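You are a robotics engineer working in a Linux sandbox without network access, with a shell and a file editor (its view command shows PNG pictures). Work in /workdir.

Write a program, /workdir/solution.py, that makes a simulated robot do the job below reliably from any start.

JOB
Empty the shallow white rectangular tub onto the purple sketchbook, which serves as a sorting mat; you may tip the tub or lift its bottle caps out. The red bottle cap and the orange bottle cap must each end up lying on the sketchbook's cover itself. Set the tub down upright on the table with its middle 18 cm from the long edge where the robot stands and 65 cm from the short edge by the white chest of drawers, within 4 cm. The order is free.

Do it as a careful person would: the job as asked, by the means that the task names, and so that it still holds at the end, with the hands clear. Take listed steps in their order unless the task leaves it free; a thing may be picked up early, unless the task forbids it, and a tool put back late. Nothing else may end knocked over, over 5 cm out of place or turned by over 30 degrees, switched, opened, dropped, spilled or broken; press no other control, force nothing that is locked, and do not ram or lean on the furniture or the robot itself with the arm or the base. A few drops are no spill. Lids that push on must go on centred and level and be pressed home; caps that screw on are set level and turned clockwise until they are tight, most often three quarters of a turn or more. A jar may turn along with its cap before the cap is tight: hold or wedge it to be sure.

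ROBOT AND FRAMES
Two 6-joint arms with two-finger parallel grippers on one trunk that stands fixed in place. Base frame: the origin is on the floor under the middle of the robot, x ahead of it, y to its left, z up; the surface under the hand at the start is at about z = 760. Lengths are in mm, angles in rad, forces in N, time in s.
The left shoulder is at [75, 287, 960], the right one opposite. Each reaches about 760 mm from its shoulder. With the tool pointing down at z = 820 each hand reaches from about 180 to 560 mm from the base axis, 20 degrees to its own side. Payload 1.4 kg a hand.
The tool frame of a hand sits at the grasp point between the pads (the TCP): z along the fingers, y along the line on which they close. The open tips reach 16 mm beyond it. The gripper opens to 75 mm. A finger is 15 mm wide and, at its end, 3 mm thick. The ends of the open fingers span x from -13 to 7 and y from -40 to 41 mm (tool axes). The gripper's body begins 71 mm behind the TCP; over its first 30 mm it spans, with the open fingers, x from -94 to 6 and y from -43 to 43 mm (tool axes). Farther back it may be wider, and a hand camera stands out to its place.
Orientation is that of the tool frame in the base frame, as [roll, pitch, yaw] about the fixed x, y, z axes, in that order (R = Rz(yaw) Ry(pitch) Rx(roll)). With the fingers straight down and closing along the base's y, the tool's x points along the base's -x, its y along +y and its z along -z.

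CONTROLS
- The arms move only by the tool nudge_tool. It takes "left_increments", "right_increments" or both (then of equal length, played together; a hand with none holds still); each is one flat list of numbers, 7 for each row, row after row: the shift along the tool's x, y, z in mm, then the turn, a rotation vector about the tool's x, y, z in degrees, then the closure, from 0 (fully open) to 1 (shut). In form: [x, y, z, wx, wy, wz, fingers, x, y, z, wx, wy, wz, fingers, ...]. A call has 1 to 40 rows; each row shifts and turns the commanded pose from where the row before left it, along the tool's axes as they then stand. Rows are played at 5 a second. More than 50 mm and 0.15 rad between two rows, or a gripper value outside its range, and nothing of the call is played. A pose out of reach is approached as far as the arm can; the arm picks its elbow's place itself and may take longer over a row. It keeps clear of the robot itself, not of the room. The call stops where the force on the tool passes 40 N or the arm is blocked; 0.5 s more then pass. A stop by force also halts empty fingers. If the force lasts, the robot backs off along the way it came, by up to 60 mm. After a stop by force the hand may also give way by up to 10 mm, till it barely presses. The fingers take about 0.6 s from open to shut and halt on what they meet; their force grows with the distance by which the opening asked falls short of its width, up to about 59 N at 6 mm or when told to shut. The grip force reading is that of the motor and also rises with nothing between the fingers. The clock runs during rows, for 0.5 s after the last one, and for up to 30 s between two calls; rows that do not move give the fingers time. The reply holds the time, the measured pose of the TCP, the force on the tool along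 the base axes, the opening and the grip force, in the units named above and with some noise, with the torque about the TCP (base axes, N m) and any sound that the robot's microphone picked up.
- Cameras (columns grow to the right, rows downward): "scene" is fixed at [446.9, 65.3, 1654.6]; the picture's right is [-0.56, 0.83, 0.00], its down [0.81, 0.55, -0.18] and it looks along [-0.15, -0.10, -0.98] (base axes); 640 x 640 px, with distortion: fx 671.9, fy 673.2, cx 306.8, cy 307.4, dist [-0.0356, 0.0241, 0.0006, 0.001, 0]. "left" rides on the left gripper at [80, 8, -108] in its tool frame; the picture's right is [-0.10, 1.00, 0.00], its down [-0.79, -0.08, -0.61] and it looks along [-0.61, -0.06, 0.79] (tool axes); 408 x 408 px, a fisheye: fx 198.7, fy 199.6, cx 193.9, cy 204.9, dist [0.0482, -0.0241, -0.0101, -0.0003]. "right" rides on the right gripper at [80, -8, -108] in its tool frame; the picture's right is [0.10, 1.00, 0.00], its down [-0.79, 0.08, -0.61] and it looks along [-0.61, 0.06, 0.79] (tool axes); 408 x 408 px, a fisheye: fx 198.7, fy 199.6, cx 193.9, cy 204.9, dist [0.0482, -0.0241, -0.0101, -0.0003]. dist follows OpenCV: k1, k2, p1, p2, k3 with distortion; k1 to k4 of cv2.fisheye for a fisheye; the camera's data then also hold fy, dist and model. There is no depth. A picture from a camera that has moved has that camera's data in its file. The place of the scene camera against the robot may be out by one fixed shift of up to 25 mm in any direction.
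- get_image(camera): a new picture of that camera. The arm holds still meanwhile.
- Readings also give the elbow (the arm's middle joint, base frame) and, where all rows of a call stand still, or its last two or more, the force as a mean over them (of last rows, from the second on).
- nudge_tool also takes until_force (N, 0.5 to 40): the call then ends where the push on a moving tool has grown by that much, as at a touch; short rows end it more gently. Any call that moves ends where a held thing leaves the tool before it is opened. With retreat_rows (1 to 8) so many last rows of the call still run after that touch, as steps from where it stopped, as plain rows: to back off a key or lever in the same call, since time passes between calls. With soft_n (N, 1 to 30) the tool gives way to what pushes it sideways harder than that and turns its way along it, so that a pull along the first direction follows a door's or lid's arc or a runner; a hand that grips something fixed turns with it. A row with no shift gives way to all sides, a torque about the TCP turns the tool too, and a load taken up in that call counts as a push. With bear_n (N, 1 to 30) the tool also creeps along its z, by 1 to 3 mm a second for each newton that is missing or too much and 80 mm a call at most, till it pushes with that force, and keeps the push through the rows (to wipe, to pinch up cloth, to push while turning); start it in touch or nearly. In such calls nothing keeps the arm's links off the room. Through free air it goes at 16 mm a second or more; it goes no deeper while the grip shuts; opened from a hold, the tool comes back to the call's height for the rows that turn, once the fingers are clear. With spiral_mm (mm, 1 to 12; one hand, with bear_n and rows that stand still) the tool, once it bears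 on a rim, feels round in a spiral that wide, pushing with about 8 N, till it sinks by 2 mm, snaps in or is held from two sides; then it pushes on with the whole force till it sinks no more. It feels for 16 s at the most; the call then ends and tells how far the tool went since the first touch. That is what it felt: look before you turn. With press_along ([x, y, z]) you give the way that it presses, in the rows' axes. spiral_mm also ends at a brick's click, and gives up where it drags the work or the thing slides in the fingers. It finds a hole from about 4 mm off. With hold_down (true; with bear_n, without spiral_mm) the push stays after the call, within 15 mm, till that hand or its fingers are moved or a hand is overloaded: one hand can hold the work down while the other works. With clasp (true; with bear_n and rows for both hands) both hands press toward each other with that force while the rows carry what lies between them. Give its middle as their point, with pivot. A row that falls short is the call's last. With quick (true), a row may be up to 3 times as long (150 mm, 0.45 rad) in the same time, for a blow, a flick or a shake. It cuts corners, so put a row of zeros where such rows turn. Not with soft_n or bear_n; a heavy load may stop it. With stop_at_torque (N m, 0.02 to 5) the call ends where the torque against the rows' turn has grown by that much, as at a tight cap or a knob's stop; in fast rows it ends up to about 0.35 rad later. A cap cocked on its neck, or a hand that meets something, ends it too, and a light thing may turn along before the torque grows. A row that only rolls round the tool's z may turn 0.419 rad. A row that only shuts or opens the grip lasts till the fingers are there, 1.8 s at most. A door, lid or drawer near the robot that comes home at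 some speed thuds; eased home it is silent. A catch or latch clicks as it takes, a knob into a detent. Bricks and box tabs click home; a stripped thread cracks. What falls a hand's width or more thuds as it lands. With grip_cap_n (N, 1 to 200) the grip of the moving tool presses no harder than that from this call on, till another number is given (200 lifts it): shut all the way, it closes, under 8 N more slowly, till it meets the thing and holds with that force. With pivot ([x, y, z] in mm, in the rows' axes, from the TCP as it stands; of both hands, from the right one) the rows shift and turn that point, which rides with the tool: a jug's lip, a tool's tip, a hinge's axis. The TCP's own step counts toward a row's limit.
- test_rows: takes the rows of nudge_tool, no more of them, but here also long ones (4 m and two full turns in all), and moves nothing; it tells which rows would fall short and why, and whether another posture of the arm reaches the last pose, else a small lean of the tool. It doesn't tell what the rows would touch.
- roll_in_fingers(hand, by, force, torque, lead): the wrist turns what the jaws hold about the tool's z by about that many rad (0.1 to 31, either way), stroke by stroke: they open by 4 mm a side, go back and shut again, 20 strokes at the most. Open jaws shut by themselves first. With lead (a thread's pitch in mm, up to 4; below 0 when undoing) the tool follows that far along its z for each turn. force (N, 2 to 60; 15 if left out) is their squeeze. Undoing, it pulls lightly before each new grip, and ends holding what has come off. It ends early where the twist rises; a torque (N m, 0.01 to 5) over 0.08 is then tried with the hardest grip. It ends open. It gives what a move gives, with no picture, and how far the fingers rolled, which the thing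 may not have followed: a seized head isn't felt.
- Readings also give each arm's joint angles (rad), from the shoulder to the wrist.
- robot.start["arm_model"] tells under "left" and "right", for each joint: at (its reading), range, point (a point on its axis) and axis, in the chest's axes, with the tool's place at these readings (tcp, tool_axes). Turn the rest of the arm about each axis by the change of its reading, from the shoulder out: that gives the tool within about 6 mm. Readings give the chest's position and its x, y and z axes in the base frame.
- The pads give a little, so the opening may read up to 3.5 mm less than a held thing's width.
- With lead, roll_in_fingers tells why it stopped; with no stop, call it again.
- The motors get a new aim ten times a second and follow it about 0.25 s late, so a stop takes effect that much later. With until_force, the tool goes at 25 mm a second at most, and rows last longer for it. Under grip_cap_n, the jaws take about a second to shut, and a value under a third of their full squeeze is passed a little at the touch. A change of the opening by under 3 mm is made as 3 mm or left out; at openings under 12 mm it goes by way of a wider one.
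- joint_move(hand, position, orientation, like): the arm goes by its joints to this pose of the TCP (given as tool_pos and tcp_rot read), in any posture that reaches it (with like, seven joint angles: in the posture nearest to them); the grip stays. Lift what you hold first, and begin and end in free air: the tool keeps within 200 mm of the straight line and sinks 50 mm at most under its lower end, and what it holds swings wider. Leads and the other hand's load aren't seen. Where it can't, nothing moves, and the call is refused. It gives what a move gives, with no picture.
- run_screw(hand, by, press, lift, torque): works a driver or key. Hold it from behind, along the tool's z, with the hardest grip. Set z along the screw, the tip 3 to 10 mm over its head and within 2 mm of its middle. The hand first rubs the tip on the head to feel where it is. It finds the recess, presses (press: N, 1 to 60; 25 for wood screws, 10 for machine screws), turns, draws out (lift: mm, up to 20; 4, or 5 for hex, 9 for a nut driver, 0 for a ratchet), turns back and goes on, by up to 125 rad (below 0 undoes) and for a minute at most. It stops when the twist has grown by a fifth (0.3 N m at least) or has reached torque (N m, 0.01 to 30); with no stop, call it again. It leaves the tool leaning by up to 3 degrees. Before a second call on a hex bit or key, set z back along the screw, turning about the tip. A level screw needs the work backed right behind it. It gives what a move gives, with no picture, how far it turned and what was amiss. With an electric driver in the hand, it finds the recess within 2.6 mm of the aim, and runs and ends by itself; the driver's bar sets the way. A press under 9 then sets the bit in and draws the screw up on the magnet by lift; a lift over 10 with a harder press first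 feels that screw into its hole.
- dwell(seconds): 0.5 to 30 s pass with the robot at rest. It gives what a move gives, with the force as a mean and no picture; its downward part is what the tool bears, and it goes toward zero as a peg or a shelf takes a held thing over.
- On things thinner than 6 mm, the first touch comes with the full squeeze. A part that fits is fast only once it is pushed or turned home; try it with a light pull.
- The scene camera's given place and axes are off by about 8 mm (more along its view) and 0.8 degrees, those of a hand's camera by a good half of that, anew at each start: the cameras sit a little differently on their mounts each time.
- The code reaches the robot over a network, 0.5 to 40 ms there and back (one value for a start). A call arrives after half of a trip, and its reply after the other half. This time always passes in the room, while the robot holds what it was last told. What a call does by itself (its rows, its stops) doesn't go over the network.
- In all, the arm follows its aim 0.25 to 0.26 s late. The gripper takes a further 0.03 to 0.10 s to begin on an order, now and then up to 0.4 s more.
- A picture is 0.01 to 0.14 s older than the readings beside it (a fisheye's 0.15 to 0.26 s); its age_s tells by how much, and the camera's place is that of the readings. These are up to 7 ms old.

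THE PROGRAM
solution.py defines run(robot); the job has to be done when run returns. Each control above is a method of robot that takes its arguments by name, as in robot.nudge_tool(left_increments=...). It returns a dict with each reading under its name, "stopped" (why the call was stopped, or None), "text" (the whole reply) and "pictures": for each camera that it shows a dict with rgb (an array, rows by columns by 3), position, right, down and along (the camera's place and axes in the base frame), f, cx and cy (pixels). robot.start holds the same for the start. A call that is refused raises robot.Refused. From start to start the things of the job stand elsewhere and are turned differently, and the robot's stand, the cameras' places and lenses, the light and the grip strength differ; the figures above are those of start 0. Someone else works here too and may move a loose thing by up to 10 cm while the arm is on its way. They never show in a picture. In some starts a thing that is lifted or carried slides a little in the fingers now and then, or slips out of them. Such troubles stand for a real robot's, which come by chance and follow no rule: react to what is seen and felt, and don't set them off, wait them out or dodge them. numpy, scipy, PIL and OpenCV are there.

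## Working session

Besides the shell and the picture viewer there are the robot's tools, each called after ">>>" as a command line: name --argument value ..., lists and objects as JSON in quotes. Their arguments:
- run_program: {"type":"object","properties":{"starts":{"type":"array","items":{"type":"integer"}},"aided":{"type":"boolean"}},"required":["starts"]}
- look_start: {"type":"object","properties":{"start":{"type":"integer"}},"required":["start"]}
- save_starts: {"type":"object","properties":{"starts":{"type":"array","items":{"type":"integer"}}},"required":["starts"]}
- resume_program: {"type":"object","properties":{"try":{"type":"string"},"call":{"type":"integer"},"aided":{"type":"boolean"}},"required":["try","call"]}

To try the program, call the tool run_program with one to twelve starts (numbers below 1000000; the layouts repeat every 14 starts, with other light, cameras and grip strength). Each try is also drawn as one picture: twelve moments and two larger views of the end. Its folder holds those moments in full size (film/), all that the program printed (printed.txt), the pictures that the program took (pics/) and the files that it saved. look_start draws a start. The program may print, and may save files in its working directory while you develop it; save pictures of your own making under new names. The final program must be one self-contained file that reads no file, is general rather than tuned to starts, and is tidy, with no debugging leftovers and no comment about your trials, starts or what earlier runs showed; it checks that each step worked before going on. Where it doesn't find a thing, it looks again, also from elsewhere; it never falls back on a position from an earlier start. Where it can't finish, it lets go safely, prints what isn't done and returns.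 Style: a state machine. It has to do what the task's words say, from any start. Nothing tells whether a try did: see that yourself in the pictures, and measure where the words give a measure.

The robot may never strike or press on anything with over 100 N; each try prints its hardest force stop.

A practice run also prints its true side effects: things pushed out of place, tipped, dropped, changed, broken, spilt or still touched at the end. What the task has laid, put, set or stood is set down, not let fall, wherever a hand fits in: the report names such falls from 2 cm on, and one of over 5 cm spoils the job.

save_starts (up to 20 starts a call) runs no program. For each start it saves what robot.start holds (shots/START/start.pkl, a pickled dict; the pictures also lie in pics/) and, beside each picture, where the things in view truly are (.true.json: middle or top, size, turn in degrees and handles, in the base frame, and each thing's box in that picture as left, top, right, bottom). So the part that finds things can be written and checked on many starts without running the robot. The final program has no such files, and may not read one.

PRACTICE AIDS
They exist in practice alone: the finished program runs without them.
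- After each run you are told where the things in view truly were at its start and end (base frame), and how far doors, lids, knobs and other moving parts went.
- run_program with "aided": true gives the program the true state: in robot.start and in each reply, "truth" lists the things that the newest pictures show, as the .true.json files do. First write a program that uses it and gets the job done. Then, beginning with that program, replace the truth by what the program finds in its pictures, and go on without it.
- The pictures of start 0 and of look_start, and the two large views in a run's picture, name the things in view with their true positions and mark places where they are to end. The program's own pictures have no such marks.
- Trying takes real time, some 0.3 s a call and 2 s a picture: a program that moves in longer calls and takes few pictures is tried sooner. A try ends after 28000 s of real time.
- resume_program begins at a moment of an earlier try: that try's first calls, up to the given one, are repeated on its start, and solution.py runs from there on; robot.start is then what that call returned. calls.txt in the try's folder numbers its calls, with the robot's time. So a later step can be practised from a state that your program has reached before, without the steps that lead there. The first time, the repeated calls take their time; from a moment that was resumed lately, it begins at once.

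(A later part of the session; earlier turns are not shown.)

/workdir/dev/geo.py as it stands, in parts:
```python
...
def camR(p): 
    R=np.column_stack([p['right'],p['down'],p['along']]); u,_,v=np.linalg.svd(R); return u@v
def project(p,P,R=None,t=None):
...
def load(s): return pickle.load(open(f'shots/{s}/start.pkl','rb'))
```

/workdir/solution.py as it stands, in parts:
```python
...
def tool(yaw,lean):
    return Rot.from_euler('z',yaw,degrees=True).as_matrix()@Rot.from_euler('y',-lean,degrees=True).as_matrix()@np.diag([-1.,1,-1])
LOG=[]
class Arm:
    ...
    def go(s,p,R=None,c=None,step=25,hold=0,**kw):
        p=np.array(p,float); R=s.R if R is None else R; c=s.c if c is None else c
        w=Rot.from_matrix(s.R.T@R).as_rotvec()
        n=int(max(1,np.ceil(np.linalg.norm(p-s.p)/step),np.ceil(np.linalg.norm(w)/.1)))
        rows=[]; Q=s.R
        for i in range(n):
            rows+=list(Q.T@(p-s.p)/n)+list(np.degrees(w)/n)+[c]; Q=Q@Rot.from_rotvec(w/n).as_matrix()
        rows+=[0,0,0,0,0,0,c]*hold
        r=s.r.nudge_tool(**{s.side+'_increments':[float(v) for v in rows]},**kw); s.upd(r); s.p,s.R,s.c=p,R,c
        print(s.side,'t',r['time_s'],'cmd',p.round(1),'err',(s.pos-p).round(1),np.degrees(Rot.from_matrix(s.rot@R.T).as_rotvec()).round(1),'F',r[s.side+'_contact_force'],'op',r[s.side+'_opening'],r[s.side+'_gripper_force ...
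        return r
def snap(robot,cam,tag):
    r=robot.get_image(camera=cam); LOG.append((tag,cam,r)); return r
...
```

View /workdir/dev/m0.png

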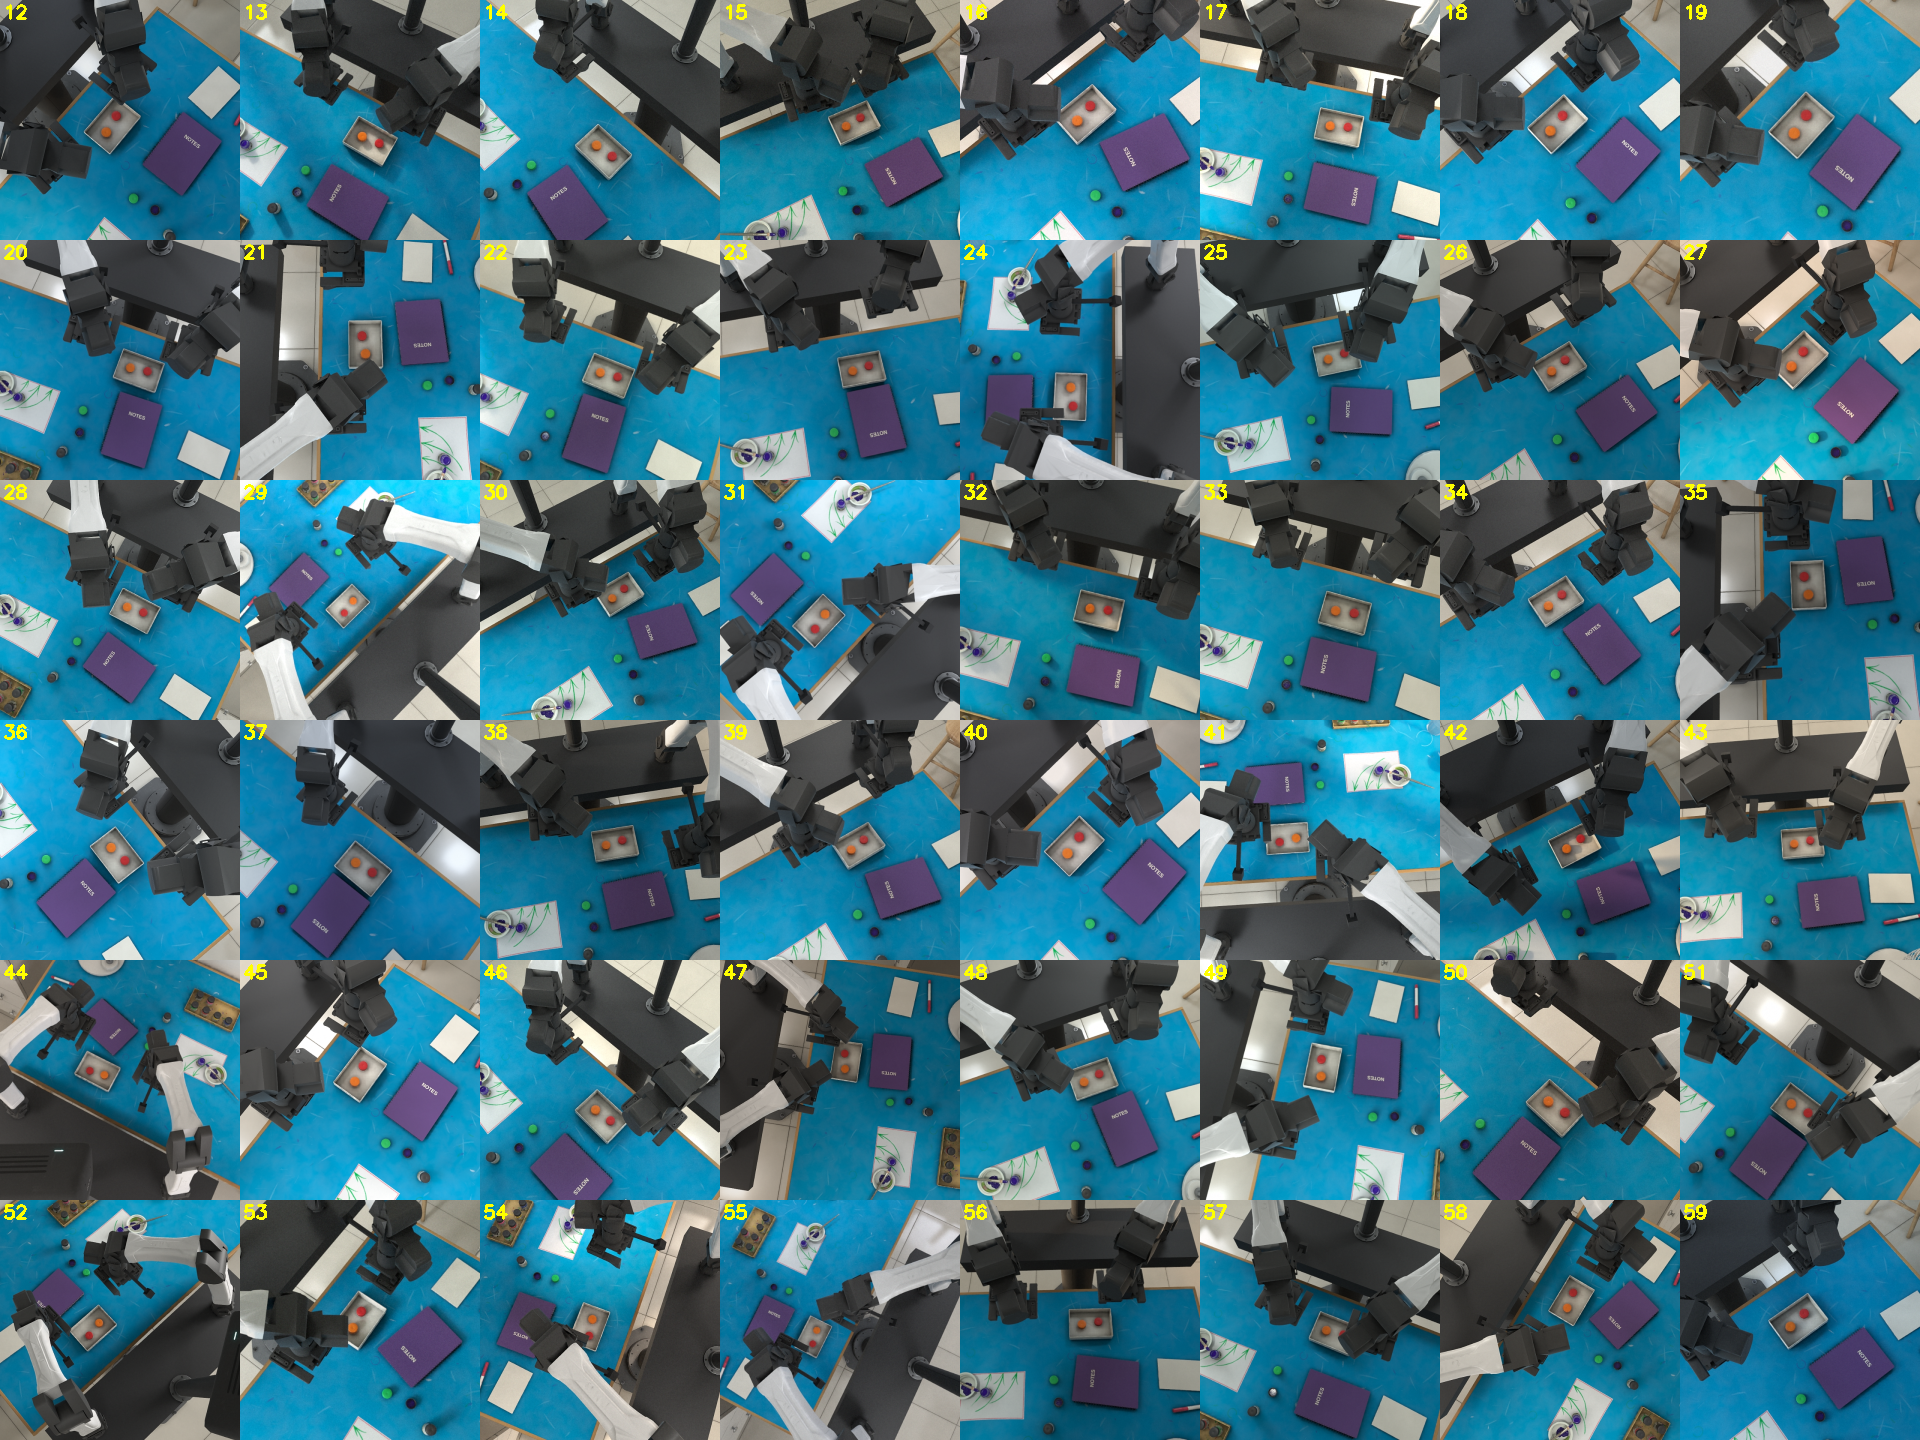

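```bash
cd /workdir; cat > dev/v3.py <<'E'
import sys,json; sys.path.insert(0,'dev')
from geo import *; from montage import mont
from collections import defaultdict
st=defaultdict(list); P=[]
for s in range(60):
    d=load(s); P.append(np.r_[d['left_tool_pos'],d['right_tool_pos'],np.abs(d['left_tcp_rot']),np.abs(d['right_tcp_rot'])])
    for cam in('scene','left','right'):
        p=d['pictures'][cam]; im=cv2.GaussianBlur(p['rgb'],(0,0),1); hsv=cv2.cvtColor(im.astype(np.float32)/255,cv2.COLOR_RGB2HSV)
        for t in json.load(open(f'shots/{s}/pics/000_{cam}.true.json'))['things']:
            if 'box' not in t: continue
            b=np.array(t['box']); c=((b[:2]+b[2:])/2).astype(int)
            if c.min()<3 or c.max()>len(im)-3: continue
            n=t['name']+(str(t['size'][0]) if t['name']=='bottle cap' else '')
            if n=='cap tub': pass
            v=hsv[c[1],c[0]].copy()
            if n.startswith('bottle cap3') and v[0]>180: v[0]-=360
            st[n,cam=='scene'].append(v)
        m=(hsv[...,0]>170)&(hsv[...,0]<235)&(hsv[...,1]>.5)&(hsv[...,2]>.1)
        st['blue',cam=='scene'].append(np.median(hsv[m],0)); st['blue1',cam=='scene'].append(np.percentile(hsv[m],1,axis=0)); st['blue99',cam=='scene'].append(np.percentile(hsv[m],99,axis=0))
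        if cam!='scene': st['gripper',False].append(np.r_[hsv[260,105][:2],hsv[260,105][2]/np.median(hsv[m][:,2])]);st['gripper',False].append(np.r_[hsv[250,285][:2],hsv[250,285][2]/np.median(hsv[m][:,2])])
np.set_printoptions(precision=2,suppress=True,linewidth=200)
for k,v in sorted(st.items()):
    if k[0].startswith(('bottle','cap tub','sketchbook','blue','grip','pen cap')):
        v=np.array(v); print(k,len(v),*[np.percentile(v[:,i],[0,5,50,95,100]) for i in range(3)])
P=np.array(P); print(P.min(0),P.max(0))
E
python3 dev/v3.py
```

```text
('blue', False) 120 [191.45 193.02 196.04 198.41 200.  ] [0.86 0.89 0.91 0.93 0.95] [0.29 0.46 0.55 0.68 0.88]
('blue', True) 60 [191.61 193.37 195.39 198.17 201.72] [0.88 0.9  0.91 0.94 0.98] [0.25 0.49 0.63 0.77 0.79]
('blue1', False) 120 [185.67 190.59 194.14 196.31 198.38] [0.53 0.54 0.56 0.57 0.58] [0.14 0.24 0.31 0.4  0.48]
('blue1', True) 60 [188.07 190.5  193.49 195.87 199.69] [0.56 0.58 0.63 0.67 0.68] [0.12 0.22 0.29 0.38 0.41]
('blue99', False) 120 [194.78 196.13 199.67 202.68 205.93] [0.99 0.99 1.   1.   1.  ] [0.38 0.61 0.69 0.9  1.  ]
('blue99', True) 60 [195.58 195.92 198.87 202.52 206.54] [0.99 1.   1.   1.   1.  ] [0.29 0.6  0.78 0.93 1.  ]
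('bottle cap28.0', False) 78 [137.37 139.34 142.27 145.46 154.95] [0.73 0.75 0.79 0.84 0.86] [0.28 0.43 0.51 0.67 0.85]
('bottle cap28.0', True) 60 [136.73 138.89 141.43 143.79 145.64] [0.7  0.71 0.76 0.82 0.85] [0.2  0.47 0.63 0.74 0.84]
('bottle cap30.0', False) 120 [-3.24 -2.29 -0.61  1.01  1.69] [0.67 0.72 0.75 0.79 0.83] [0.29 0.46 0.55 0.72 0.84]
('bottle cap30.0', True) 60 [-4.04 -2.31 -0.56  0.94  1.61] [0.58 0.65 0.71 0.76 0.8 ] [0.22 0.47 0.62 0.77 0.82]
('bottle cap31.0', False) 115 [20.   22.31 23.72 25.34 25.85] [0.41 0.79 0.83 0.87 0.91] [0.23 0.55 0.66 0.89 0.99]
('bottle cap31.0', True) 60 [21.23 22.11 23.86 25.43 25.66] [0.73 0.76 0.8  0.85 0.86] [0.27 0.6  0.76 0.91 0.94]
('cap tub', False) 120 [  0.    19.95  34.29  60.   330.  ] [0.01 0.04 0.13 0.25 0.39] [0.15 0.36 0.46 0.61 0.73]
('cap tub', True) 60 [ 20.    23.31  34.45 142.43 220.  ] [0.02 0.04 0.1  0.19 0.59] [0.23 0.45 0.58 0.72 0.79]
('gripper', False) 240 [  0.     0.   120.   220.25 330.  ] [0.   0.02 0.06 0.19 0.26] [0.12 0.18 0.31 0.38 0.45]
('pen cap', False) 22 [237.14 296.85 326.49 342.19 343.  ] [0.24 0.25 0.42 0.49 0.56] [0.15 0.24 0.33 0.46 0.58]
('pen cap', True) 14 [346.39 347.13 350.73 352.52 354.26] [0.4  0.51 0.62 0.65 0.65] [0.43 0.45 0.58 0.68 0.69]
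('sketchbook', False) 120 [  0.    29.5  262.23 281.08 289.09] [0.   0.02 0.35 0.42 0.44] [0.13 0.15 0.31 0.42 0.52]
('sketchbook', True) 60 [ 30.   258.98 269.23 281.54 294.15] [0.1  0.35 0.39 0.43 0.53] [0.14 0.3  0.39 0.49 0.53]
[ 249.4    79.9   945.8   253.9  -189.1   946.2     3.13    0.      3.14    3.13    0.      3.14] [ 379.    478.5  1024.4   379.5   -27.2  1020.4     3.14    0.02    3.14    3.14    0.02    3.14]
```

```bash
cd /workdir; cat > dev/tips.py <<'E'
import sys,json; sys.path.insert(0,'dev')
from geo import *; from montage import mont
def unproj(p,u):
    K=np.array([[p['f'],0,p['cx']],[0,p['fy'],p['cy']],[0,0,1]])
    r=cv2.fisheye.undistortPoints(np.array(u,float).reshape(-1,1,2),K,p['dist']).reshape(-1,2)
    r=np.c_[r,np.ones(len(r))]; return r/np.linalg.norm(r,axis=1)[:,None]
def apex(rgb,u,half=18,k=4):
    x0,y0=int(u[0])-half,int(u[1])-half
    w=rgb[y0:y0+2*half+8,x0:x0+2*half].astype(np.float32)
    w=cv2.GaussianBlur(w,(0,0),.6)
    b=cv2.resize(w[...,2],None,fx=k,fy=k,interpolation=cv2.INTER_CUBIC)
    lo,hi=np.percentile(b,4),np.median(b[:half*k])
    m=(b<(lo+hi)/2).astype(np.uint8)
    n,lab,st,_=cv2.connectedComponentsWithStats(m); i=1+np.argmax(st[1:,4]); ys,xs=np.nonzero(lab==i)
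    top=ys.min(); sel=ys<top+3*k
    blue=(w[...,0]<.5*w[...,2]); ay,ax=top//k,int(xs[sel].mean()/k)
    ok=blue[max(0,ay-6):max(1,ay-1),max(0,ax-5):ax+6].mean()>.95
    return np.array([x0+(xs[sel].mean()+.5)/k-.5,y0+(top)/k-.5]),ok
def solve(p,Rt,op,e=1.5):
    us=[]
    for sg in(-1,1):
        u,ok=apex(p['rgb'],project(p,Rt[0]+Rt[1]@[7,sg*(op/2+e),16])[0])
        if not ok: return None
        us.append(u)
    d=unproj(p,us)@camR(p).T@Rt[1]
    # tip-mid relative to the camera, in tool axes
    A=np.vstack([np.eye(3)-np.outer(v,v) for v in d]); b=np.concatenate([-(np.eye(3)-np.outer(v,v))@[0,sg*(op/2+e),0] for v,sg in zip(d,(-1,1))])
    m=np.linalg.lstsq(A,b,rcond=None)[0]
    return m,np.abs(A@m-b).max(),(p['position']-Rt[0])@Rt[1]
if __name__=='__main__':
  np.set_printoptions(precision=2,suppress=True,linewidth=200)
  for cam in('left','right'):
    out=[]
    for s in range(60):
        d=load(s); r=solve(d['pictures'][cam],(np.array(d[cam+'_tool_pos']),Rot.from_euler('xyz',d[cam+'_tcp_rot']).as_matrix()),75)
        if r: out.append(np.r_[r[0]+r[2],r[1]])
    out=np.array(out); print(cam,len(out),np.median(out,0),out.mean(0),out.std(0),out.min(0),out.max(0))
  L=pickle.load(open('runs/002_start0/log.pkl','rb'))
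  for e in(0,1,2):
   for tag,cam,r in L:
    op={'mid':75,'c0.33':50,'c0.60':30,'c0.00':75}.get(tag)
    if op:
        p=r['pictures'][cam]; print(e,tag,*solve(p,(np.array([381,251.5,831.5]),np.diag([-1.,1,-1])),op,e))
E
python3 dev/tips.py; grep -h -o '"name": "pen cap[^}]*' shots/*/pics/*scene.true.json | head -1;  cat shots/*/pics/*.true.json | grep -o '"name": "[^"]*"' | sort | uniq -c
```

```text
left 7 [ 7.92  1.33 14.37  0.16] [ 6.5   1.12 14.77  0.39] [3.47 3.58 6.41 0.63] [ 0.94 -4.47  7.6   0.01] [11.45  7.44 28.6   1.93]
right 19 [ 7.86 -0.69 15.02  0.12] [ 9.23 -0.54 11.37  0.83] [6.9  2.73 8.1  1.75] [ 0.95 -7.14 -6.22  0.02] [24.46  3.47 22.38  7.03]
0 mid [-69.1   -2.49 111.63] 0.12433556578346927 [  81.1    9.  -107.8]
0 c0.33 [-67.07  -2.45 109.61] 0.14882620579212746 [  79.1    8.1 -108.4]
0 c0.60 [-64.31  -2.4  105.13] 0.020626819081949188 [  79.2    8.1 -108.3]
0 c0.00 [-68.53  -2.4  112.02] 0.20742495787476134 [  79.2    8.  -108.3]
1 mid [-71.05  -2.61 114.62] 0.20278630511052853 [  81.1    9.  -107.8]
1 c0.33 [-69.75  -2.54 114.  ] 0.15478860381433313 [  79.1    8.1 -108.4]
1 c0.60 [-68.58  -2.56 112.12] 0.021837837094897283 [  79.2    8.1 -108.3]
1 c0.00 [-70.36  -2.47 115.03] 0.21327130730654442 [  79.2    8.  -108.3]
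2 mid [-72.91  -2.68 117.62] 0.2085696896517053 [  81.1    9.  -107.8]
2 c0.33 [-72.43  -2.64 118.39] 0.16088782384430544 [  79.1    8.1 -108.4]
2 c0.60 [-72.88  -2.72 119.14] 0.023351608831646553 [  79.2    8.1 -108.3]
2 c0.00 [-72.18  -2.54 118.  ] 0.2183990750364755 [  79.2    8.  -108.3]
"name": "pen cap", "centre": [625.0, 293.0, 766.0], "size": [13.0, 11.0, 33.0], "yaw": 5.0, "tilt": 90, "foot_top_z": [758.0, 775.0], "box": [628, 413, 645, 434]
    540 "name": "bottle cap"
    180 "name": "cap tub"
    174 "name": "craft table"
      3 "name": "desk fan vanes"
    153 "name": "grass painting"
    141 "name": "mixing cup"
    270 "name": "paint jar lid"
     78 "name": "pen cap"
      6 "name": "pen drawer"
    162 "name": "postcard-size canvas board"
     69 "name": "sketch pen"
    180 "name": "sketchbook"
    159 "name": "violet paint jar"
     87 "name": "white paint jar"
    141 "name": "wide flat paintbrush"
```

```bash
cd /workdir; python3 - <<'E'
s=open('solution.py').read()
s=s[:s.index('def snap')].replace("        print(s.side","        if 0: print(s.side")
s+='''
def snap(robot,cam,tag,A=None):
    r=robot.get_image(camera=cam); LOG.append(dict(tag=tag,cam=cam,pic=r['pictures'][cam],truth=r.get('truth'),pos=A and A.pos,rot=A and A.rot,op=A and A.last[A.side+'_opening'])); return r
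def settle(A,p,R=None,c=None):
    p=np.array(p,float); A.go(p,R,c,step=35)
    A.go(A.p+p-A.pos)
def touch(A):
    zs=[]
    for i in range(12):
        z=A.pos[2]; A.go(A.p-[0,0,4]); zs.append(round(z-A.pos[2],1))
        if zs[-1]<1 and i>1: break
    print(A.side,'touch',A.pos,(A.pos-A.p).round(1),zs,A.last[A.side+'_contact_force'][2])
def run(robot):
    L=Arm(robot,'left'); R=Arm(robot,'right')
    tr={t['name']+(str(int(t['size'][0])) if t['name']=='bottle cap' else ''):np.array(t.get('centre',t.get('top'))) for t in robot.start['truth']}
    R.go([260,-330,950],tool(0,0),step=35); L.go([260,330,950],tool(0,0),step=35)
    snap(robot,'scene','park'); snap(robot,'left','park',L); snap(robot,'right','park',R)
    tub=tr['cap tub']; cx,cy=tub[0]-150,tub[1]+420
    settle(L,[cx+60,cy-30,815]); snap(robot,'left','corner',L)
    cap=tr['bottle cap30']
    L.go([cap[0],cap[1]+100,850],tool(0,20),.25,step=35)
    settle(L,[cap[0],cap[1],830]); snap(robot,'left','hover',L)
    settle(L,[cap[0],cap[1],792]); snap(robot,'left','low',L)
    touch(L); snap(robot,'left','touch',L)
    L.go([cap[0],cap[1],840])
    b=tr['sketchbook']
    settle(L,[b[0]-35,b[1]+30,822]); snap(robot,'left','book',L); snap(robot,'scene','book')
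    settle(L,[b[0]-35,b[1]+30,803]); touch(L); snap(robot,'left','booktouch',L)
    L.go(L.pos+[0,0,50]); L.go([300,330,900],tool(0,0),step=35)
    R.go([tub[0],tub[1]-150,860],tool(0,20),.4,step=35)
    settle(R,[tub[0],tub[1]-75,830]); snap(robot,'right','hover',R)
    settle(R,[tub[0]+30,tub[1]-305,795]); touch(R); snap(robot,'right','touch',R)
    R.go([330,-40,850],tool(0,0),0,step=35); L.go([290,130,930],tool(0,0),0,step=35); snap(robot,'right','side',R); LOG[-1]['other']=(L.pos,L.rot)
    pickle.dump(LOG,open('log.pkl','wb'))
'''
open('solution.py','w').write(s)
E
```

```text
(no output)
```

>>> run_program --starts '[0,1,2,3,5,7,9,27]' --aided true

```text
start 0: the program ran to its end; ended at 46 s after 54 calls; force stops 0; side effects: none; picture: runs/005_start0/film.png
truly, at the start (base frame, mm): bottle cap middle [370.0, 60.0, 768.0], turned -90.0 degrees; sketchbook middle [581.0, 72.0, 766.0], turned 171.0 degrees; bottle cap middle [380.0, 0.0, 770.0], turned -90.0 degrees; cap tub middle [380.0, 30.0, 775.0], turned -90.0 degrees; craft table top [630.0, -300.0, 760.0], turned -90.0 degrees; bottle cap middle [570.0, -100.0, 766.0], turned -90.0 degrees; violet paint jar middle [605.0, -317.0, 779.0], turned -98.0 degrees; grass painting middle [611.0, -301.0, 760.0], its own corners [[537.0, -197.0, 760.0], [540.0, -408.0, 760.0], [688.0, -405.0, 760.0], [687.0, -195.0, 760.0]], 100% lying open; paint jar lid middle [640.0, -85.0, 765.0], turned -70.0 degrees; wide flat paintbrush middle [563.0, -421.0, 794.0], turned 66.0 degrees; mixing cup middle [583.0, -387.0, 775.0], turned -90.0 degrees; paint jar lid middle [715.0, -115.0, 794.0], turned -80.0 degrees; white paint jar middle [715.0, -115.0, 779.0], turned -80.0 degrees
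truly, at the end (base frame, mm): bottle cap middle [369.0, 61.0, 768.0], turned -90.0 degrees; sketchbook middle [656.0, 50.0, 766.0], turned 171.0 degrees; bottle cap middle [380.0, 1.0, 770.0], turned -90.0 degrees; cap tub middle [379.0, 31.0, 775.0], turned -90.0 degrees; craft table top [630.0, -300.0, 760.0], turned -90.0 degrees; bottle cap middle [570.0, -100.0, 766.0], turned -90.0 degrees; paint jar lid middle [640.0, -85.0, 765.0], turned -70.0 degrees; postcard-size canvas board middle [565.0, 325.0, 762.0], turned -95.0 degrees; grass painting middle [611.0, -301.0, 760.0], its own corners [[537.0, -197.0, 760.0], [540.0, -408.0, 760.0], [688.0, -405.0, 760.0], [687.0, -195.0, 760.0]], 100% lying open; violet paint jar middle [605.0, -317.0, 779.0], turned -98.0 degrees; paint jar lid middle [715.0, -115.0, 794.0], turned -80.0 degrees; white paint jar middle [715.0, -115.0, 779.0], turned -80.0 degrees; mixing cup middle [583.0, -387.0, 775.0], turned -90.0 degrees; wide flat paintbrush middle [563.0, -421.0, 794.0], turned 66.0 degrees
truly, parts that move: desk fan speed dial turns from 0 (shut) to 120 (open) degrees: 0 at the start, 0 to 0 on the way, 0 at the end
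left touch [370.5  59.8 778.5] [ 1.4 -0.7 11.6] [np.float64(4.2), np.float64(4.5), np.float64(3.3), np.float64(1.3), np.float64(0.2)] 6.1
left touch [545.2 101.7 775.7] [ 2.1 -1.7 12.8] [np.float64(2.0), np.float64(3.3), np.float64(4.3), np.float64(4.4), np.float64(4.3), np.float64(3.5), np.float64(1.5), np.float64(0.2)] 4.9
right touch [ 409.1 -275.4  780.4] [ 2.2 -1.2  8.4] [np.float64(2.6), np.float64(3.8), np.float64(3.3), np.float64(4.1), np.float64(0.3)] 7.1

start 1: the program ran to its end; ended at 42 s after 51 calls; force stops 0; side effects: none; picture: runs/005_start1/film.png
truly, at the start (base frame, mm): bottle cap middle [320.0, 60.0, 768.0], turned -90.0 degrees; sketchbook middle [546.0, 107.0, 766.0], turned -178.0 degrees; bottle cap middle [330.0, 0.0, 770.0], turned -90.0 degrees; cap tub middle [330.0, 30.0, 775.0], turned -90.0 degrees; craft table top [580.0, -300.0, 760.0], turned -90.0 degrees; postcard-size canvas board middle [515.0, 325.0, 762.0], turned -95.0 degrees; bottle cap middle [520.0, -100.0, 766.0], turned -90.0 degrees; paint jar lid middle [590.0, -85.0, 765.0], turned -70.0 degrees; pen cap middle [625.0, 293.0, 766.0], turned 5.0 degrees; violet paint jar middle [555.0, -317.0, 779.0], turned -98.0 degrees; grass painting middle [561.0, -301.0, 760.0], its own corners [[487.0, -197.0, 760.0], [490.0, -408.0, 760.0], [638.0, -405.0, 760.0], [637.0, -195.0, 760.0]], 100% lying open; paint jar lid middle [665.0, -115.0, 794.0], turned -80.0 degrees
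truly, at the end (base frame, mm): bottle cap middle [320.0, 60.0, 768.0], turned -90.0 degrees; sketchbook middle [546.0, 107.0, 766.0], turned -178.0 degrees; bottle cap middle [330.0, 0.0, 770.0], turned -90.0 degrees; cap tub middle [330.0, 30.0, 775.0], turned -90.0 degrees; craft table top [580.0, -300.0, 760.0], turned -90.0 degrees; bottle cap middle [520.0, -100.0, 766.0], turned -90.0 degrees; paint jar lid middle [590.0, -85.0, 765.0], turned -70.0 degrees; postcard-size canvas board middle [515.0, 325.0, 762.0], turned -95.0 degrees; paint jar lid middle [665.0, -115.0, 794.0], turned -80.0 degrees; white paint jar middle [665.0, -115.0, 779.0], turned -80.0 degrees; grass painting middle [561.0, -301.0, 760.0], its own corners [[487.0, -197.0, 760.0], [490.0, -408.0, 760.0], [638.0, -405.0, 760.0], [637.0, -195.0, 760.0]], 100% lying open; violet paint jar middle [555.0, -317.0, 779.0], turned -98.0 degrees; mixing cup middle [533.0, -387.0, 775.0], turned -90.0 degrees; pen cap middle [625.0, 293.0, 766.0], turned 5.0 degrees; wide flat paintbrush middle [513.0, -421.0, 794.0], turned 66.0 degrees; sketch pen middle [620.0, 346.0, 765.0], turned 5.0 degrees
truly, parts that move: desk fan speed dial turns from 0 (shut) to 120 (open) degrees: 0 at the start, 0 to 0 on the way, 0 at the end
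left touch [320.4  59.1 780.2] [ 1.4 -3.2  8.8] [np.float64(3.6), np.float64(3.6), np.float64(3.4), np.float64(0.5)] 5.7
left touch [511.6 136.3 791.8] [ 2.4 -1.6 11.6] [np.float64(4.8), np.float64(3.3), np.float64(2.3), np.float64(0.1)] 5.2
right touch [ 360.4 -276.4  777.1] [ 2.7 -2.4 10.9] [np.float64(1.0), np.float64(4.3), np.float64(3.6), np.float64(4.0), np.float64(3.2), np.float64(1.1), np.float64(0.4)] 12.1

start 2: the program ran to its end; ended at 44 s after 55 calls; force stops 0; side effects: none; picture: runs/005_start2/film.png
truly, at the start (base frame, mm): bottle cap middle [320.0, 160.0, 768.0], turned -90.0 degrees; sketchbook middle [523.0, 185.0, 766.0], turned 164.0 degrees; bottle cap middle [330.0, 100.0, 770.0], turned -90.0 degrees; cap tub middle [330.0, 130.0, 775.0], turned -90.0 degrees; craft table top [580.0, -200.0, 760.0], turned -90.0 degrees; bottle cap middle [520.0, 0.0, 766.0], turned -90.0 degrees; violet paint jar middle [555.0, -217.0, 779.0], turned -98.0 degrees; paint jar lid middle [590.0, 15.0, 765.0], turned -70.0 degrees; postcard-size canvas board middle [515.0, 425.0, 762.0], turned -95.0 degrees; grass painting middle [561.0, -200.0, 760.0], its own corners [[487.0, -97.0, 760.0], [490.0, -308.0, 760.0], [638.0, -304.0, 760.0], [637.0, -95.0, 760.0]], 100% lying open; wide flat paintbrush middle [513.0, -321.0, 794.0], turned 66.0 degrees; mixing cup middle [533.0, -287.0, 775.0], turned -90.0 degrees; paint jar lid middle [665.0, -15.0, 794.0], turned -80.0 degrees; white paint jar middle [665.0, -15.0, 779.0], turned -80.0 degrees; pen cap middle [625.0, 393.0, 766.0], turned 5.0 degrees
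truly, at the end (base frame, mm): bottle cap middle [320.0, 161.0, 768.0], turned -89.0 degrees; sketchbook middle [523.0, 185.0, 766.0], turned 164.0 degrees; bottle cap middle [330.0, 101.0, 770.0], turned -89.0 degrees; cap tub middle [330.0, 131.0, 775.0], turned -89.0 degrees; craft table top [580.0, -200.0, 760.0], turned -90.0 degrees; bottle cap middle [520.0, 0.0, 766.0], turned -90.0 degrees; paint jar lid middle [590.0, 15.0, 765.0], turned -70.0 degrees; violet paint jar middle [555.0, -217.0, 779.0], turned -98.0 degrees; grass painting middle [561.0, -200.0, 760.0], its own corners [[487.0, -97.0, 760.0], [490.0, -308.0, 760.0], [638.0, -304.0, 760.0], [637.0, -95.0, 760.0]], 100% lying open; mixing cup middle [533.0, -287.0, 775.0], turned -90.0 degrees; wide flat paintbrush middle [513.0, -321.0, 794.0], turned 66.0 degrees; paint jar lid middle [665.0, -15.0, 794.0], turned -80.0 degrees; white paint jar middle [665.0, -15.0, 779.0], turned -80.0 degrees; postcard-size canvas board middle [515.0, 425.0, 762.0], turned -95.0 degrees; paint jar lid middle [763.0, -95.0, 796.0], turned -82.0 degrees; green paint jar middle [763.0, -95.0, 781.0], turned -82.0 degrees
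truly, parts that move: desk fan speed dial turns from 0 (shut) to 120 (open) degrees: 0 at the start, 0 to 0 on the way, 0 at the end
left touch [320.8 159.4 774.8] [ 1.4 -2.   9.8] [np.float64(4.2), np.float64(3.5), np.float64(3.7), np.float64(4.1), np.float64(1.1), np.float64(0.4)] 9.5
left touch [487.2 214.5 785.9] [ 0.9 -1.8  7.8] [np.float64(3.8), np.float64(3.8), np.float64(3.6), np.float64(5.0), np.float64(0.8)] 4.2
right touch [ 364.3 -173.4  774.4] [ 2.6 -0.3  8.3] [np.float64(-0.1), np.float64(0.6), np.float64(2.9), np.float64(2.4), np.float64(5.3), np.float64(3.8), np.float64(3.1), np.float64(0.1)] 6.1

start 3: the program ran to its end; ended at 42 s after 52 calls; force stops 0; side effects: none; picture: runs/005_start3/film.png
truly, at the start (base frame, mm): bottle cap middle [370.0, 160.0, 768.0], turned -90.0 degrees; sketchbook middle [582.0, 176.0, 766.0], turned -1.0 degrees; bottle cap middle [380.0, 100.0, 770.0], turned -90.0 degrees; cap tub middle [380.0, 130.0, 775.0], turned -90.0 degrees; craft table top [630.0, -200.0, 760.0], turned -90.0 degrees; bottle cap middle [570.0, 0.0, 766.0], turned -90.0 degrees; violet paint jar middle [605.0, -217.0, 779.0], turned -98.0 degrees; grass painting middle [611.0, -201.0, 760.0], its own corners [[537.0, -97.0, 760.0], [540.0, -308.0, 760.0], [688.0, -305.0, 760.0], [687.0, -95.0, 760.0]], 100% lying open; wide flat paintbrush middle [563.0, -321.0, 794.0], turned 66.0 degrees; paint jar lid middle [640.0, 15.0, 765.0], turned -70.0 degrees; mixing cup middle [583.0, -287.0, 775.0], turned -90.0 degrees; postcard-size canvas board middle [565.0, 425.0, 762.0], turned -95.0 degrees; paint jar lid middle [715.0, -15.0, 794.0], turned -80.0 degrees; white paint jar middle [715.0, -15.0, 779.0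], turned -80.0 degrees
truly, at the end (base frame, mm): bottle cap middle [369.0, 160.0, 768.0], turned -90.0 degrees; sketchbook middle [582.0, 176.0, 766.0], turned -1.0 degrees; bottle cap middle [380.0, 100.0, 770.0], turned -90.0 degrees; cap tub middle [379.0, 130.0, 775.0], turned -90.0 degrees; craft table top [630.0, -200.0, 760.0], turned -90.0 degrees; bottle cap middle [570.0, 0.0, 766.0], turned -90.0 degrees; paint jar lid middle [640.0, 15.0, 765.0], turned -70.0 degrees; violet paint jar middle [605.0, -217.0, 779.0], turned -98.0 degrees; grass painting middle [611.0, -201.0, 760.0], its own corners [[537.0, -97.0, 760.0], [540.0, -308.0, 760.0], [688.0, -305.0, 760.0], [687.0, -95.0, 760.0]], 100% lying open; mixing cup middle [583.0, -287.0, 775.0], turned -90.0 degrees; wide flat paintbrush middle [563.0, -321.0, 794.0], turned 66.0 degrees; paint jar lid middle [715.0, -15.0, 794.0], turned -80.0 degrees; white paint jar middle [715.0, -15.0, 779.0], turned -80.0 degrees; postcard-size canvas board middle [565.0, 425.0, 762.0], turned -95.0 degrees
truly, parts that move: desk fan speed dial turns from 0 (shut) to 120 (open) degrees: 0 at the start, 0 to 0 on the way, 0 at the end
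left touch [370.1 159.7 779.9] [ 1.5 -1.5  7.9] [np.float64(3.6), np.float64(3.5), np.float64(3.4), np.float64(0.4)] 5.5
left touch [547.6 206.  791.9] [ 2.3 -0.5 11.6] [np.float64(4.6), np.float64(2.8), np.float64(3.0), np.float64(0.2)] 4.2
right touch [ 413.9 -173.8  776.9] [ 3.4  0.1 11.1] [np.float64(-0.1), np.float64(0.2), np.float64(2.0), np.float64(3.8), np.float64(4.8), np.float64(3.5), np.float64(1.4), np.float64(0.2)] 6.0

start 5: the program ran to its end; ended at 39 s after 46 calls; force stops 0; side effects: none; picture: runs/005_start5/film.png
truly, at the start (base frame, mm): bottle cap middle [420.0, 110.0, 768.0], turned -90.0 degrees; sketchbook middle [603.0, 106.0, 766.0], turned -177.0 degrees; bottle cap middle [430.0, 50.0, 770.0], turned -90.0 degrees; cap tub middle [430.0, 80.0, 775.0], turned -90.0 degrees; craft table top [680.0, -250.0, 760.0], turned -90.0 degrees; bottle cap middle [620.0, -50.0, 766.0], turned -90.0 degrees; postcard-size canvas board middle [615.0, 375.0, 762.0], turned -95.0 degrees; violet paint jar middle [655.0, -267.0, 779.0], turned -98.0 degrees; paint jar lid middle [690.0, -35.0, 765.0], turned -70.0 degrees; grass painting middle [661.0, -250.0, 760.0], its own corners [[587.0, -147.0, 760.0], [590.0, -358.0, 760.0], [738.0, -354.0, 760.0], [737.0, -145.0, 760.0]], 100% lying open; wide flat paintbrush middle [613.0, -371.0, 794.0], turned 66.0 degrees; pen cap middle [725.0, 343.0, 766.0], turned 5.0 degrees; mixing cup middle [633.0, -337.0, 775.0], turned -90.0 degrees
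truly, at the end (base frame, mm): bottle cap middle [420.0, 110.0, 768.0], turned -90.0 degrees; sketchbook middle [603.0, 106.0, 766.0], turned -177.0 degrees; bottle cap middle [430.0, 50.0, 770.0], turned -90.0 degrees; cap tub middle [430.0, 80.0, 775.0], turned -90.0 degrees; craft table top [680.0, -250.0, 760.0], turned -90.0 degrees; bottle cap middle [620.0, -50.0, 766.0], turned -90.0 degrees; paint jar lid middle [690.0, -35.0, 765.0], turned -70.0 degrees; violet paint jar middle [655.0, -267.0, 779.0], turned -98.0 degrees; grass painting middle [661.0, -250.0, 760.0], its own corners [[587.0, -147.0, 760.0], [590.0, -358.0, 760.0], [738.0, -354.0, 760.0], [737.0, -145.0, 760.0]], 100% lying open; mixing cup middle [633.0, -337.0, 775.0], turned -90.0 degrees; wide flat paintbrush middle [613.0, -371.0, 794.0], turned 66.0 degrees; postcard-size canvas board middle [615.0, 375.0, 762.0], turned -95.0 degrees; paint jar lid middle [765.0, -65.0, 794.0], turned -80.0 degrees; white paint jar middle [765.0, -65.0, 779.0], turned -80.0 degrees
truly, parts that move: pen drawer slides from 0 (shut) to 320 (open) mm: 0 at the start, 0 to 0 on the way, 0 at the end; desk fan speed dial turns from 0 (shut) to 120 (open) degrees: 0 at the start, 0 to 0 on the way, 0 at the end
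left touch [421.3 107.2 781.7] [ 2.6 -4.1 11.4] [np.float64(4.6), np.float64(4.3), np.float64(1.4), np.float64(0.4)] 4.2
left touch [567.  136.2 794.4] [ 1.4 -1.8 12.2] [np.float64(2.6), np.float64(1.8), np.float64(0.3)] 3.5
right touch [ 463.1 -223.3  791.4] [ 1.8 -1.6  5.8] [np.float64(0.3), np.float64(0.3), np.float64(0.9)] 1.9

start 7: the program ran to its end; ended at 45 s after 53 calls; force stops 0; side effects: none; picture: runs/005_start7/film.png
truly, at the start (base frame, mm): bottle cap middle [420.0, 160.0, 768.0], turned -90.0 degrees; sketchbook middle [614.0, 174.0, 766.0], turned -176.0 degrees; bottle cap middle [430.0, 100.0, 770.0], turned -90.0 degrees; cap tub middle [430.0, 130.0, 775.0], turned -90.0 degrees; craft table top [680.0, -200.0, 760.0], turned -90.0 degrees; pen drawer middle [504.0, 180.0, 656.0], slid to 0.0 (shut 0.0, open 320.0); postcard-size canvas board middle [615.0, 425.0, 762.0], turned -95.0 degrees; bottle cap middle [620.0, 0.0, 766.0], turned -90.0 degrees; pen cap middle [725.0, 393.0, 766.0], turned 5.0 degrees; sketch pen middle [720.0, 446.0, 765.0], turned 5.0 degrees
truly, at the end (base frame, mm): bottle cap middle [419.0, 160.0, 768.0], turned -90.0 degrees; sketchbook middle [614.0, 174.0, 766.0], turned -176.0 degrees; bottle cap middle [429.0, 100.0, 770.0], turned -90.0 degrees; cap tub middle [429.0, 130.0, 775.0], turned -90.0 degrees; craft table top [680.0, -200.0, 760.0], turned -90.0 degrees; bottle cap middle [620.0, 0.0, 766.0], turned -90.0 degrees; paint jar lid middle [690.0, 15.0, 765.0], turned -70.0 degrees; violet paint jar middle [655.0, -217.0, 779.0], turned -98.0 degrees; grass painting middle [661.0, -200.0, 760.0], its own corners [[587.0, -97.0, 760.0], [590.0, -308.0,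 760.0], [738.0, -304.0, 760.0], [737.0, -95.0, 760.0]], 100% lying open; mixing cup middle [633.0, -287.0, 775.0], turned -90.0 degrees; wide flat paintbrush middle [613.0, -321.0, 794.0], turned 66.0 degrees; paint jar lid middle [765.0, -15.0, 794.0], turned -80.0 degrees; white paint jar middle [765.0, -15.0, 779.0], turned -80.0 degrees
truly, parts that move: pen drawer slides from 0 (shut) to 320 (open) mm: 0 at the start, 0 to 0 on the way, 0 at the end; desk fan speed dial turns from 0 (shut) to 120 (open) degrees: 0 at the start, 0 to 0 on the way, 0 at the end
left touch [422.5 158.9 780.3] [ 4.9 -2.5 11.1] [np.float64(2.2), np.float64(4.5), np.float64(2.9), np.float64(1.4), np.float64(0.2)] 5.2
left touch [578.2 203.9 792.6] [ 2.3 -1.4 13.4] [np.float64(0.3), np.float64(4.7), np.float64(1.3), np.float64(0.2)] 3.7
right touch [ 465.6 -173.6  776. ] [ 3.6  2.5 11.2] [np.float64(0.0), np.float64(-0.1), np.float64(1.8), np.float64(4.7), np.float64(4.1), np.float64(4.2), np.float64(2.1), np.float64(0.3)] 5.3

start 9: the program ran to its end; ended at 43 s after 50 calls; force stops 0; side effects: none; picture: runs/005_start9/film.png
truly, at the start (base frame, mm): bottle cap middle [420.0, 110.0, 768.0], turned -90.0 degrees; sketchbook middle [603.0, 95.0, 766.0], turned -89.0 degrees; bottle cap middle [430.0, 50.0, 770.0], turned -90.0 degrees; cap tub middle [430.0, 80.0, 775.0], turned -90.0 degrees; craft table top [680.0, -250.0, 760.0], turned -90.0 degrees; postcard-size canvas board middle [615.0, 375.0, 762.0], turned -95.0 degrees; bottle cap middle [620.0, -50.0, 766.0], turned -90.0 degrees
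truly, at the end (base frame, mm): bottle cap middle [420.0, 111.0, 768.0], turned -89.0 degrees; sketchbook middle [603.0, 95.0, 766.0], turned -89.0 degrees; bottle cap middle [431.0, 51.0, 770.0], turned -89.0 degrees; cap tub middle [430.0, 81.0, 775.0], turned -89.0 degrees; craft table top [680.0, -250.0, 760.0], turned -90.0 degrees; bottle cap middle [620.0, -50.0, 766.0], turned -90.0 degrees; paint jar lid middle [690.0, -35.0, 765.0], turned -70.0 degrees; violet paint jar middle [655.0, -267.0, 779.0], turned -98.0 degrees; grass painting middle [661.0, -251.0, 760.0], its own corners [[587.0, -147.0, 760.0], [590.0, -358.0, 760.0], [738.0, -355.0, 760.0], [737.0, -145.0, 760.0]], 100% lying open; mixing cup middle [633.0, -337.0, 775.0], turned -90.0 degrees; wide flat paintbrush middle [613.0, -371.0, 794.0], turned 66.0 degrees; paint jar lid middle [765.0, -65.0, 794.0], turned -80.0 degrees; white paint jar middle [765.0, -65.0, 779.0], turned -80.0 degrees; postcard-size canvas board middle [615.0, 375.0, 762.0], turned -95.0 degrees
truly, parts that move: pen drawer slides from 0 (shut) to 320 (open) mm: 0 at the start, 0 to 0 on the way, 0 at the end; desk fan speed dial turns from 0 (shut) to 120 (open) degrees: 0 at the start, 0 to 0 on the way, 0 at the end
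left touch [421.8 109.1 774.3] [ 2.7 -2.7 10.9] [np.float64(3.8), np.float64(3.1), np.float64(4.7), np.float64(3.3), np.float64(2.0), np.float64(0.1)] 7.5
left touch [567.6 125.1 785.9] [ 1.6  0.3 10.6] [np.float64(4.2), np.float64(5.9), np.float64(3.1), np.float64(4.4), np.float64(0.9)] 3.0
right touch [ 462.9 -224.3  791.6] [4.1 1.8 5.4] [np.float64(1.9), np.float64(1.6), np.float64(0.2)] 1.6

start 27: the program ran to its end; ended at 43 s after 52 calls; force stops 0; side effects: none; picture: runs/005_start27/film.png
truly, at the start (base frame, mm): bottle cap middle [370.0, 110.0, 768.0], turned -90.0 degrees; sketchbook middle [584.0, 117.0, 766.0], turned -179.0 degrees; bottle cap middle [380.0, 50.0, 770.0], turned -90.0 degrees; cap tub middle [380.0, 80.0, 775.0], turned -90.0 degrees; craft table top [630.0, -250.0, 760.0], turned -90.0 degrees; bottle cap middle [570.0, -50.0, 766.0], turned -90.0 degrees; postcard-size canvas board middle [565.0, 375.0, 762.0], turned -95.0 degrees; paint jar lid middle [640.0, -35.0, 765.0], turned -70.0 degrees; violet paint jar middle [605.0, -267.0, 779.0], turned -98.0 degrees; grass painting middle [611.0, -250.0, 760.0], its own corners [[537.0, -147.0, 760.0], [540.0, -358.0, 760.0], [688.0, -354.0, 760.0], [687.0, -145.0, 760.0]], 100% lying open; pen cap middle [675.0, 343.0, 766.0], turned 5.0 degrees; mixing cup middle [583.0, -337.0, 775.0], turned -90.0 degrees; wide flat paintbrush middle [563.0, -371.0, 794.0], turned 66.0 degrees; paint jar lid middle [715.0, -65.0, 794.0], turned -80.0 degrees; sketch pen middle [670.0, 396.0, 765.0], turned 5.0 degrees; white paint jar middle [715.0, -65.0, 779.0], turned -80.0 degrees
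truly, at the end (base frame, mm): bottle cap middle [368.0, 113.0, 768.0], turned -90.0 degrees; sketchbook middle [584.0, 117.0, 766.0], turned -179.0 degrees; bottle cap middle [378.0, 53.0, 770.0], turned -90.0 degrees; cap tub middle [378.0, 84.0, 775.0], turned -90.0 degrees; craft table top [630.0, -250.0, 760.0], turned -90.0 degrees; bottle cap middle [570.0, -50.0, 766.0], turned -90.0 degrees; paint jar lid middle [640.0, -35.0, 765.0], turned -70.0 degrees; grass painting middle [611.0, -250.0, 760.0], its own corners [[537.0, -147.0, 760.0], [540.0, -358.0, 760.0], [688.0, -354.0, 760.0], [687.0, -145.0, 760.0]], 100% lying open; violet paint jar middle [605.0, -267.0, 779.0], turned -98.0 degrees; paint jar lid middle [715.0, -65.0, 794.0], turned -80.0 degrees; white paint jar middle [715.0, -65.0, 779.0], turned -80.0 degrees; postcard-size canvas board middle [565.0, 375.0, 762.0], turned -95.0 degrees; mixing cup middle [583.0, -337.0, 775.0], turned -90.0 degrees; wide flat paintbrush middle [563.0, -371.0, 794.0], turned 66.0 degrees
truly, parts that move: desk fan speed dial turns from 0 (shut) to 120 (open) degrees: 0 at the start, 0 to 0 on the way, 0 at the end
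left touch [370.3 109.4 781.5] [ 2.5 -1.3  9.6] [np.float64(4.1), np.float64(3.6), np.float64(2.0), np.float64(0.4)] 5.8
left touch [550.4 147.1 793.7] [ 3.2 -0.1 14.1] [np.float64(4.1), np.float64(4.1), np.float64(1.5), np.float64(0.5)] 5.6
right touch [ 412.4 -225.5  774.5] [2.5 0.9 8.1] [np.float64(1.3), np.float64(-0.3), np.float64(2.7), np.float64(4.9), np.float64(3.5), np.float64(3.5), np.float64(4.3), np.float64(0.2)] 7.9
```

```bash
cd /workdir; cat > dev/v4.py <<'E'
import sys,glob; sys.path.insert(0,'dev')
from geo import *; from tips import *
np.set_printoptions(precision=1,suppress=True,linewidth=200)
allm=[]
for f in sorted(glob.glob('runs/005_*/log.pkl')):
    L=pickle.load(open(f,'rb')); o=[]
    for e in L:
        if e['cam']!='scene' and e['tag'] in('park',) or e['tag']=='touch' and e['cam']=='right':
            r=solve(e['pic'],(e['pos'],e['rot']),e['op'],2)
            o.append(f"{e['cam'][0]} {r[0]+r[2]} {r[1]:.1f}" if r else 'none')
            if r and e['tag']=='park': allm.append(r[0]+r[2])
    print(f[9:16],*o,sep=' | ')
print(np.mean(allm,0),np.std(allm,0))
L=pickle.load(open('runs/005_start3/log.pkl','rb')); e=L[-1]; p=e['pic']; pos,rot=e['other']
# rectify on the plane of the near finger's inner face
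k=5; xs=np.arange(-110,60,1/k); zs=np.arange(-110,40,1/k); X,Z=np.meshgrid(xs,zs)
P=pos+np.c_[X.ravel(),np.full(X.size,-40),Z.ravel()]@rot.T
u=project(p,P).astype(np.float32); im=cv2.remap(p['rgb'][...,::-1],u[:,0].reshape(X.shape),u[:,1].reshape(X.shape),cv2.INTER_CUBIC)
im=(255*(im/255.)**.6).astype(np.uint8)
for x in range(-100,60,10):
    for z in range(-100,40,10): cv2.circle(im,((x+110)*k,(z+110)*k),3 if x==z==0 else 1,(0,0,255),-1)
cv2.imwrite('dev/m0.png',im)
E
python3 dev/v4.py
```

```text
start0/ | l [6.9 5.7 9.9] 0.2 | r [13.8  0.6  8.7] 0.1 | r [14.   0.5  9.1] 0.1
start1/ | none | r [ 9.6  0.7 16.5] 0.3 | r [ 9.4  0.9 16.9] 0.1
start2/ | l [ 1.6 -0.5 13.3] 0.4 | r [ 6.4  0.5 20.3] 0.0 | r [ 6.3  0.7 21.7] 0.0
start27 | l [ 3.  -0.2 19.4] 0.3 | r [ 7.7 -2.4 19.4] 0.2 | r [10.1 -2.  15.7] 0.1
start3/ | none | r [12.2 -3.7  7.6] 0.2 | r [13.9 -2.7  5.9] 0.0
start5/ | l [ 8.7 -1.3 16. ] 0.3 | r [-0.3 -4.6 27.6] 0.0 | r [-0.3 -4.4 28.1] 0.0
start7/ | l [ 3.8 -1.7 16. ] 0.1 | r [ 4.9 -2.1 10. ] 0.3 | r [ 5.5 -2.   9.4] 0.2
start9/ | l [ 8.7  6.8 15.7] 0.0 | r [ 5.2 -0.7 16.7] 0.1 | r [ 5.3 -1.1 16.7] 0.0
[ 6.6 -0.2 15.5] [3.8 3.  5.2]
```

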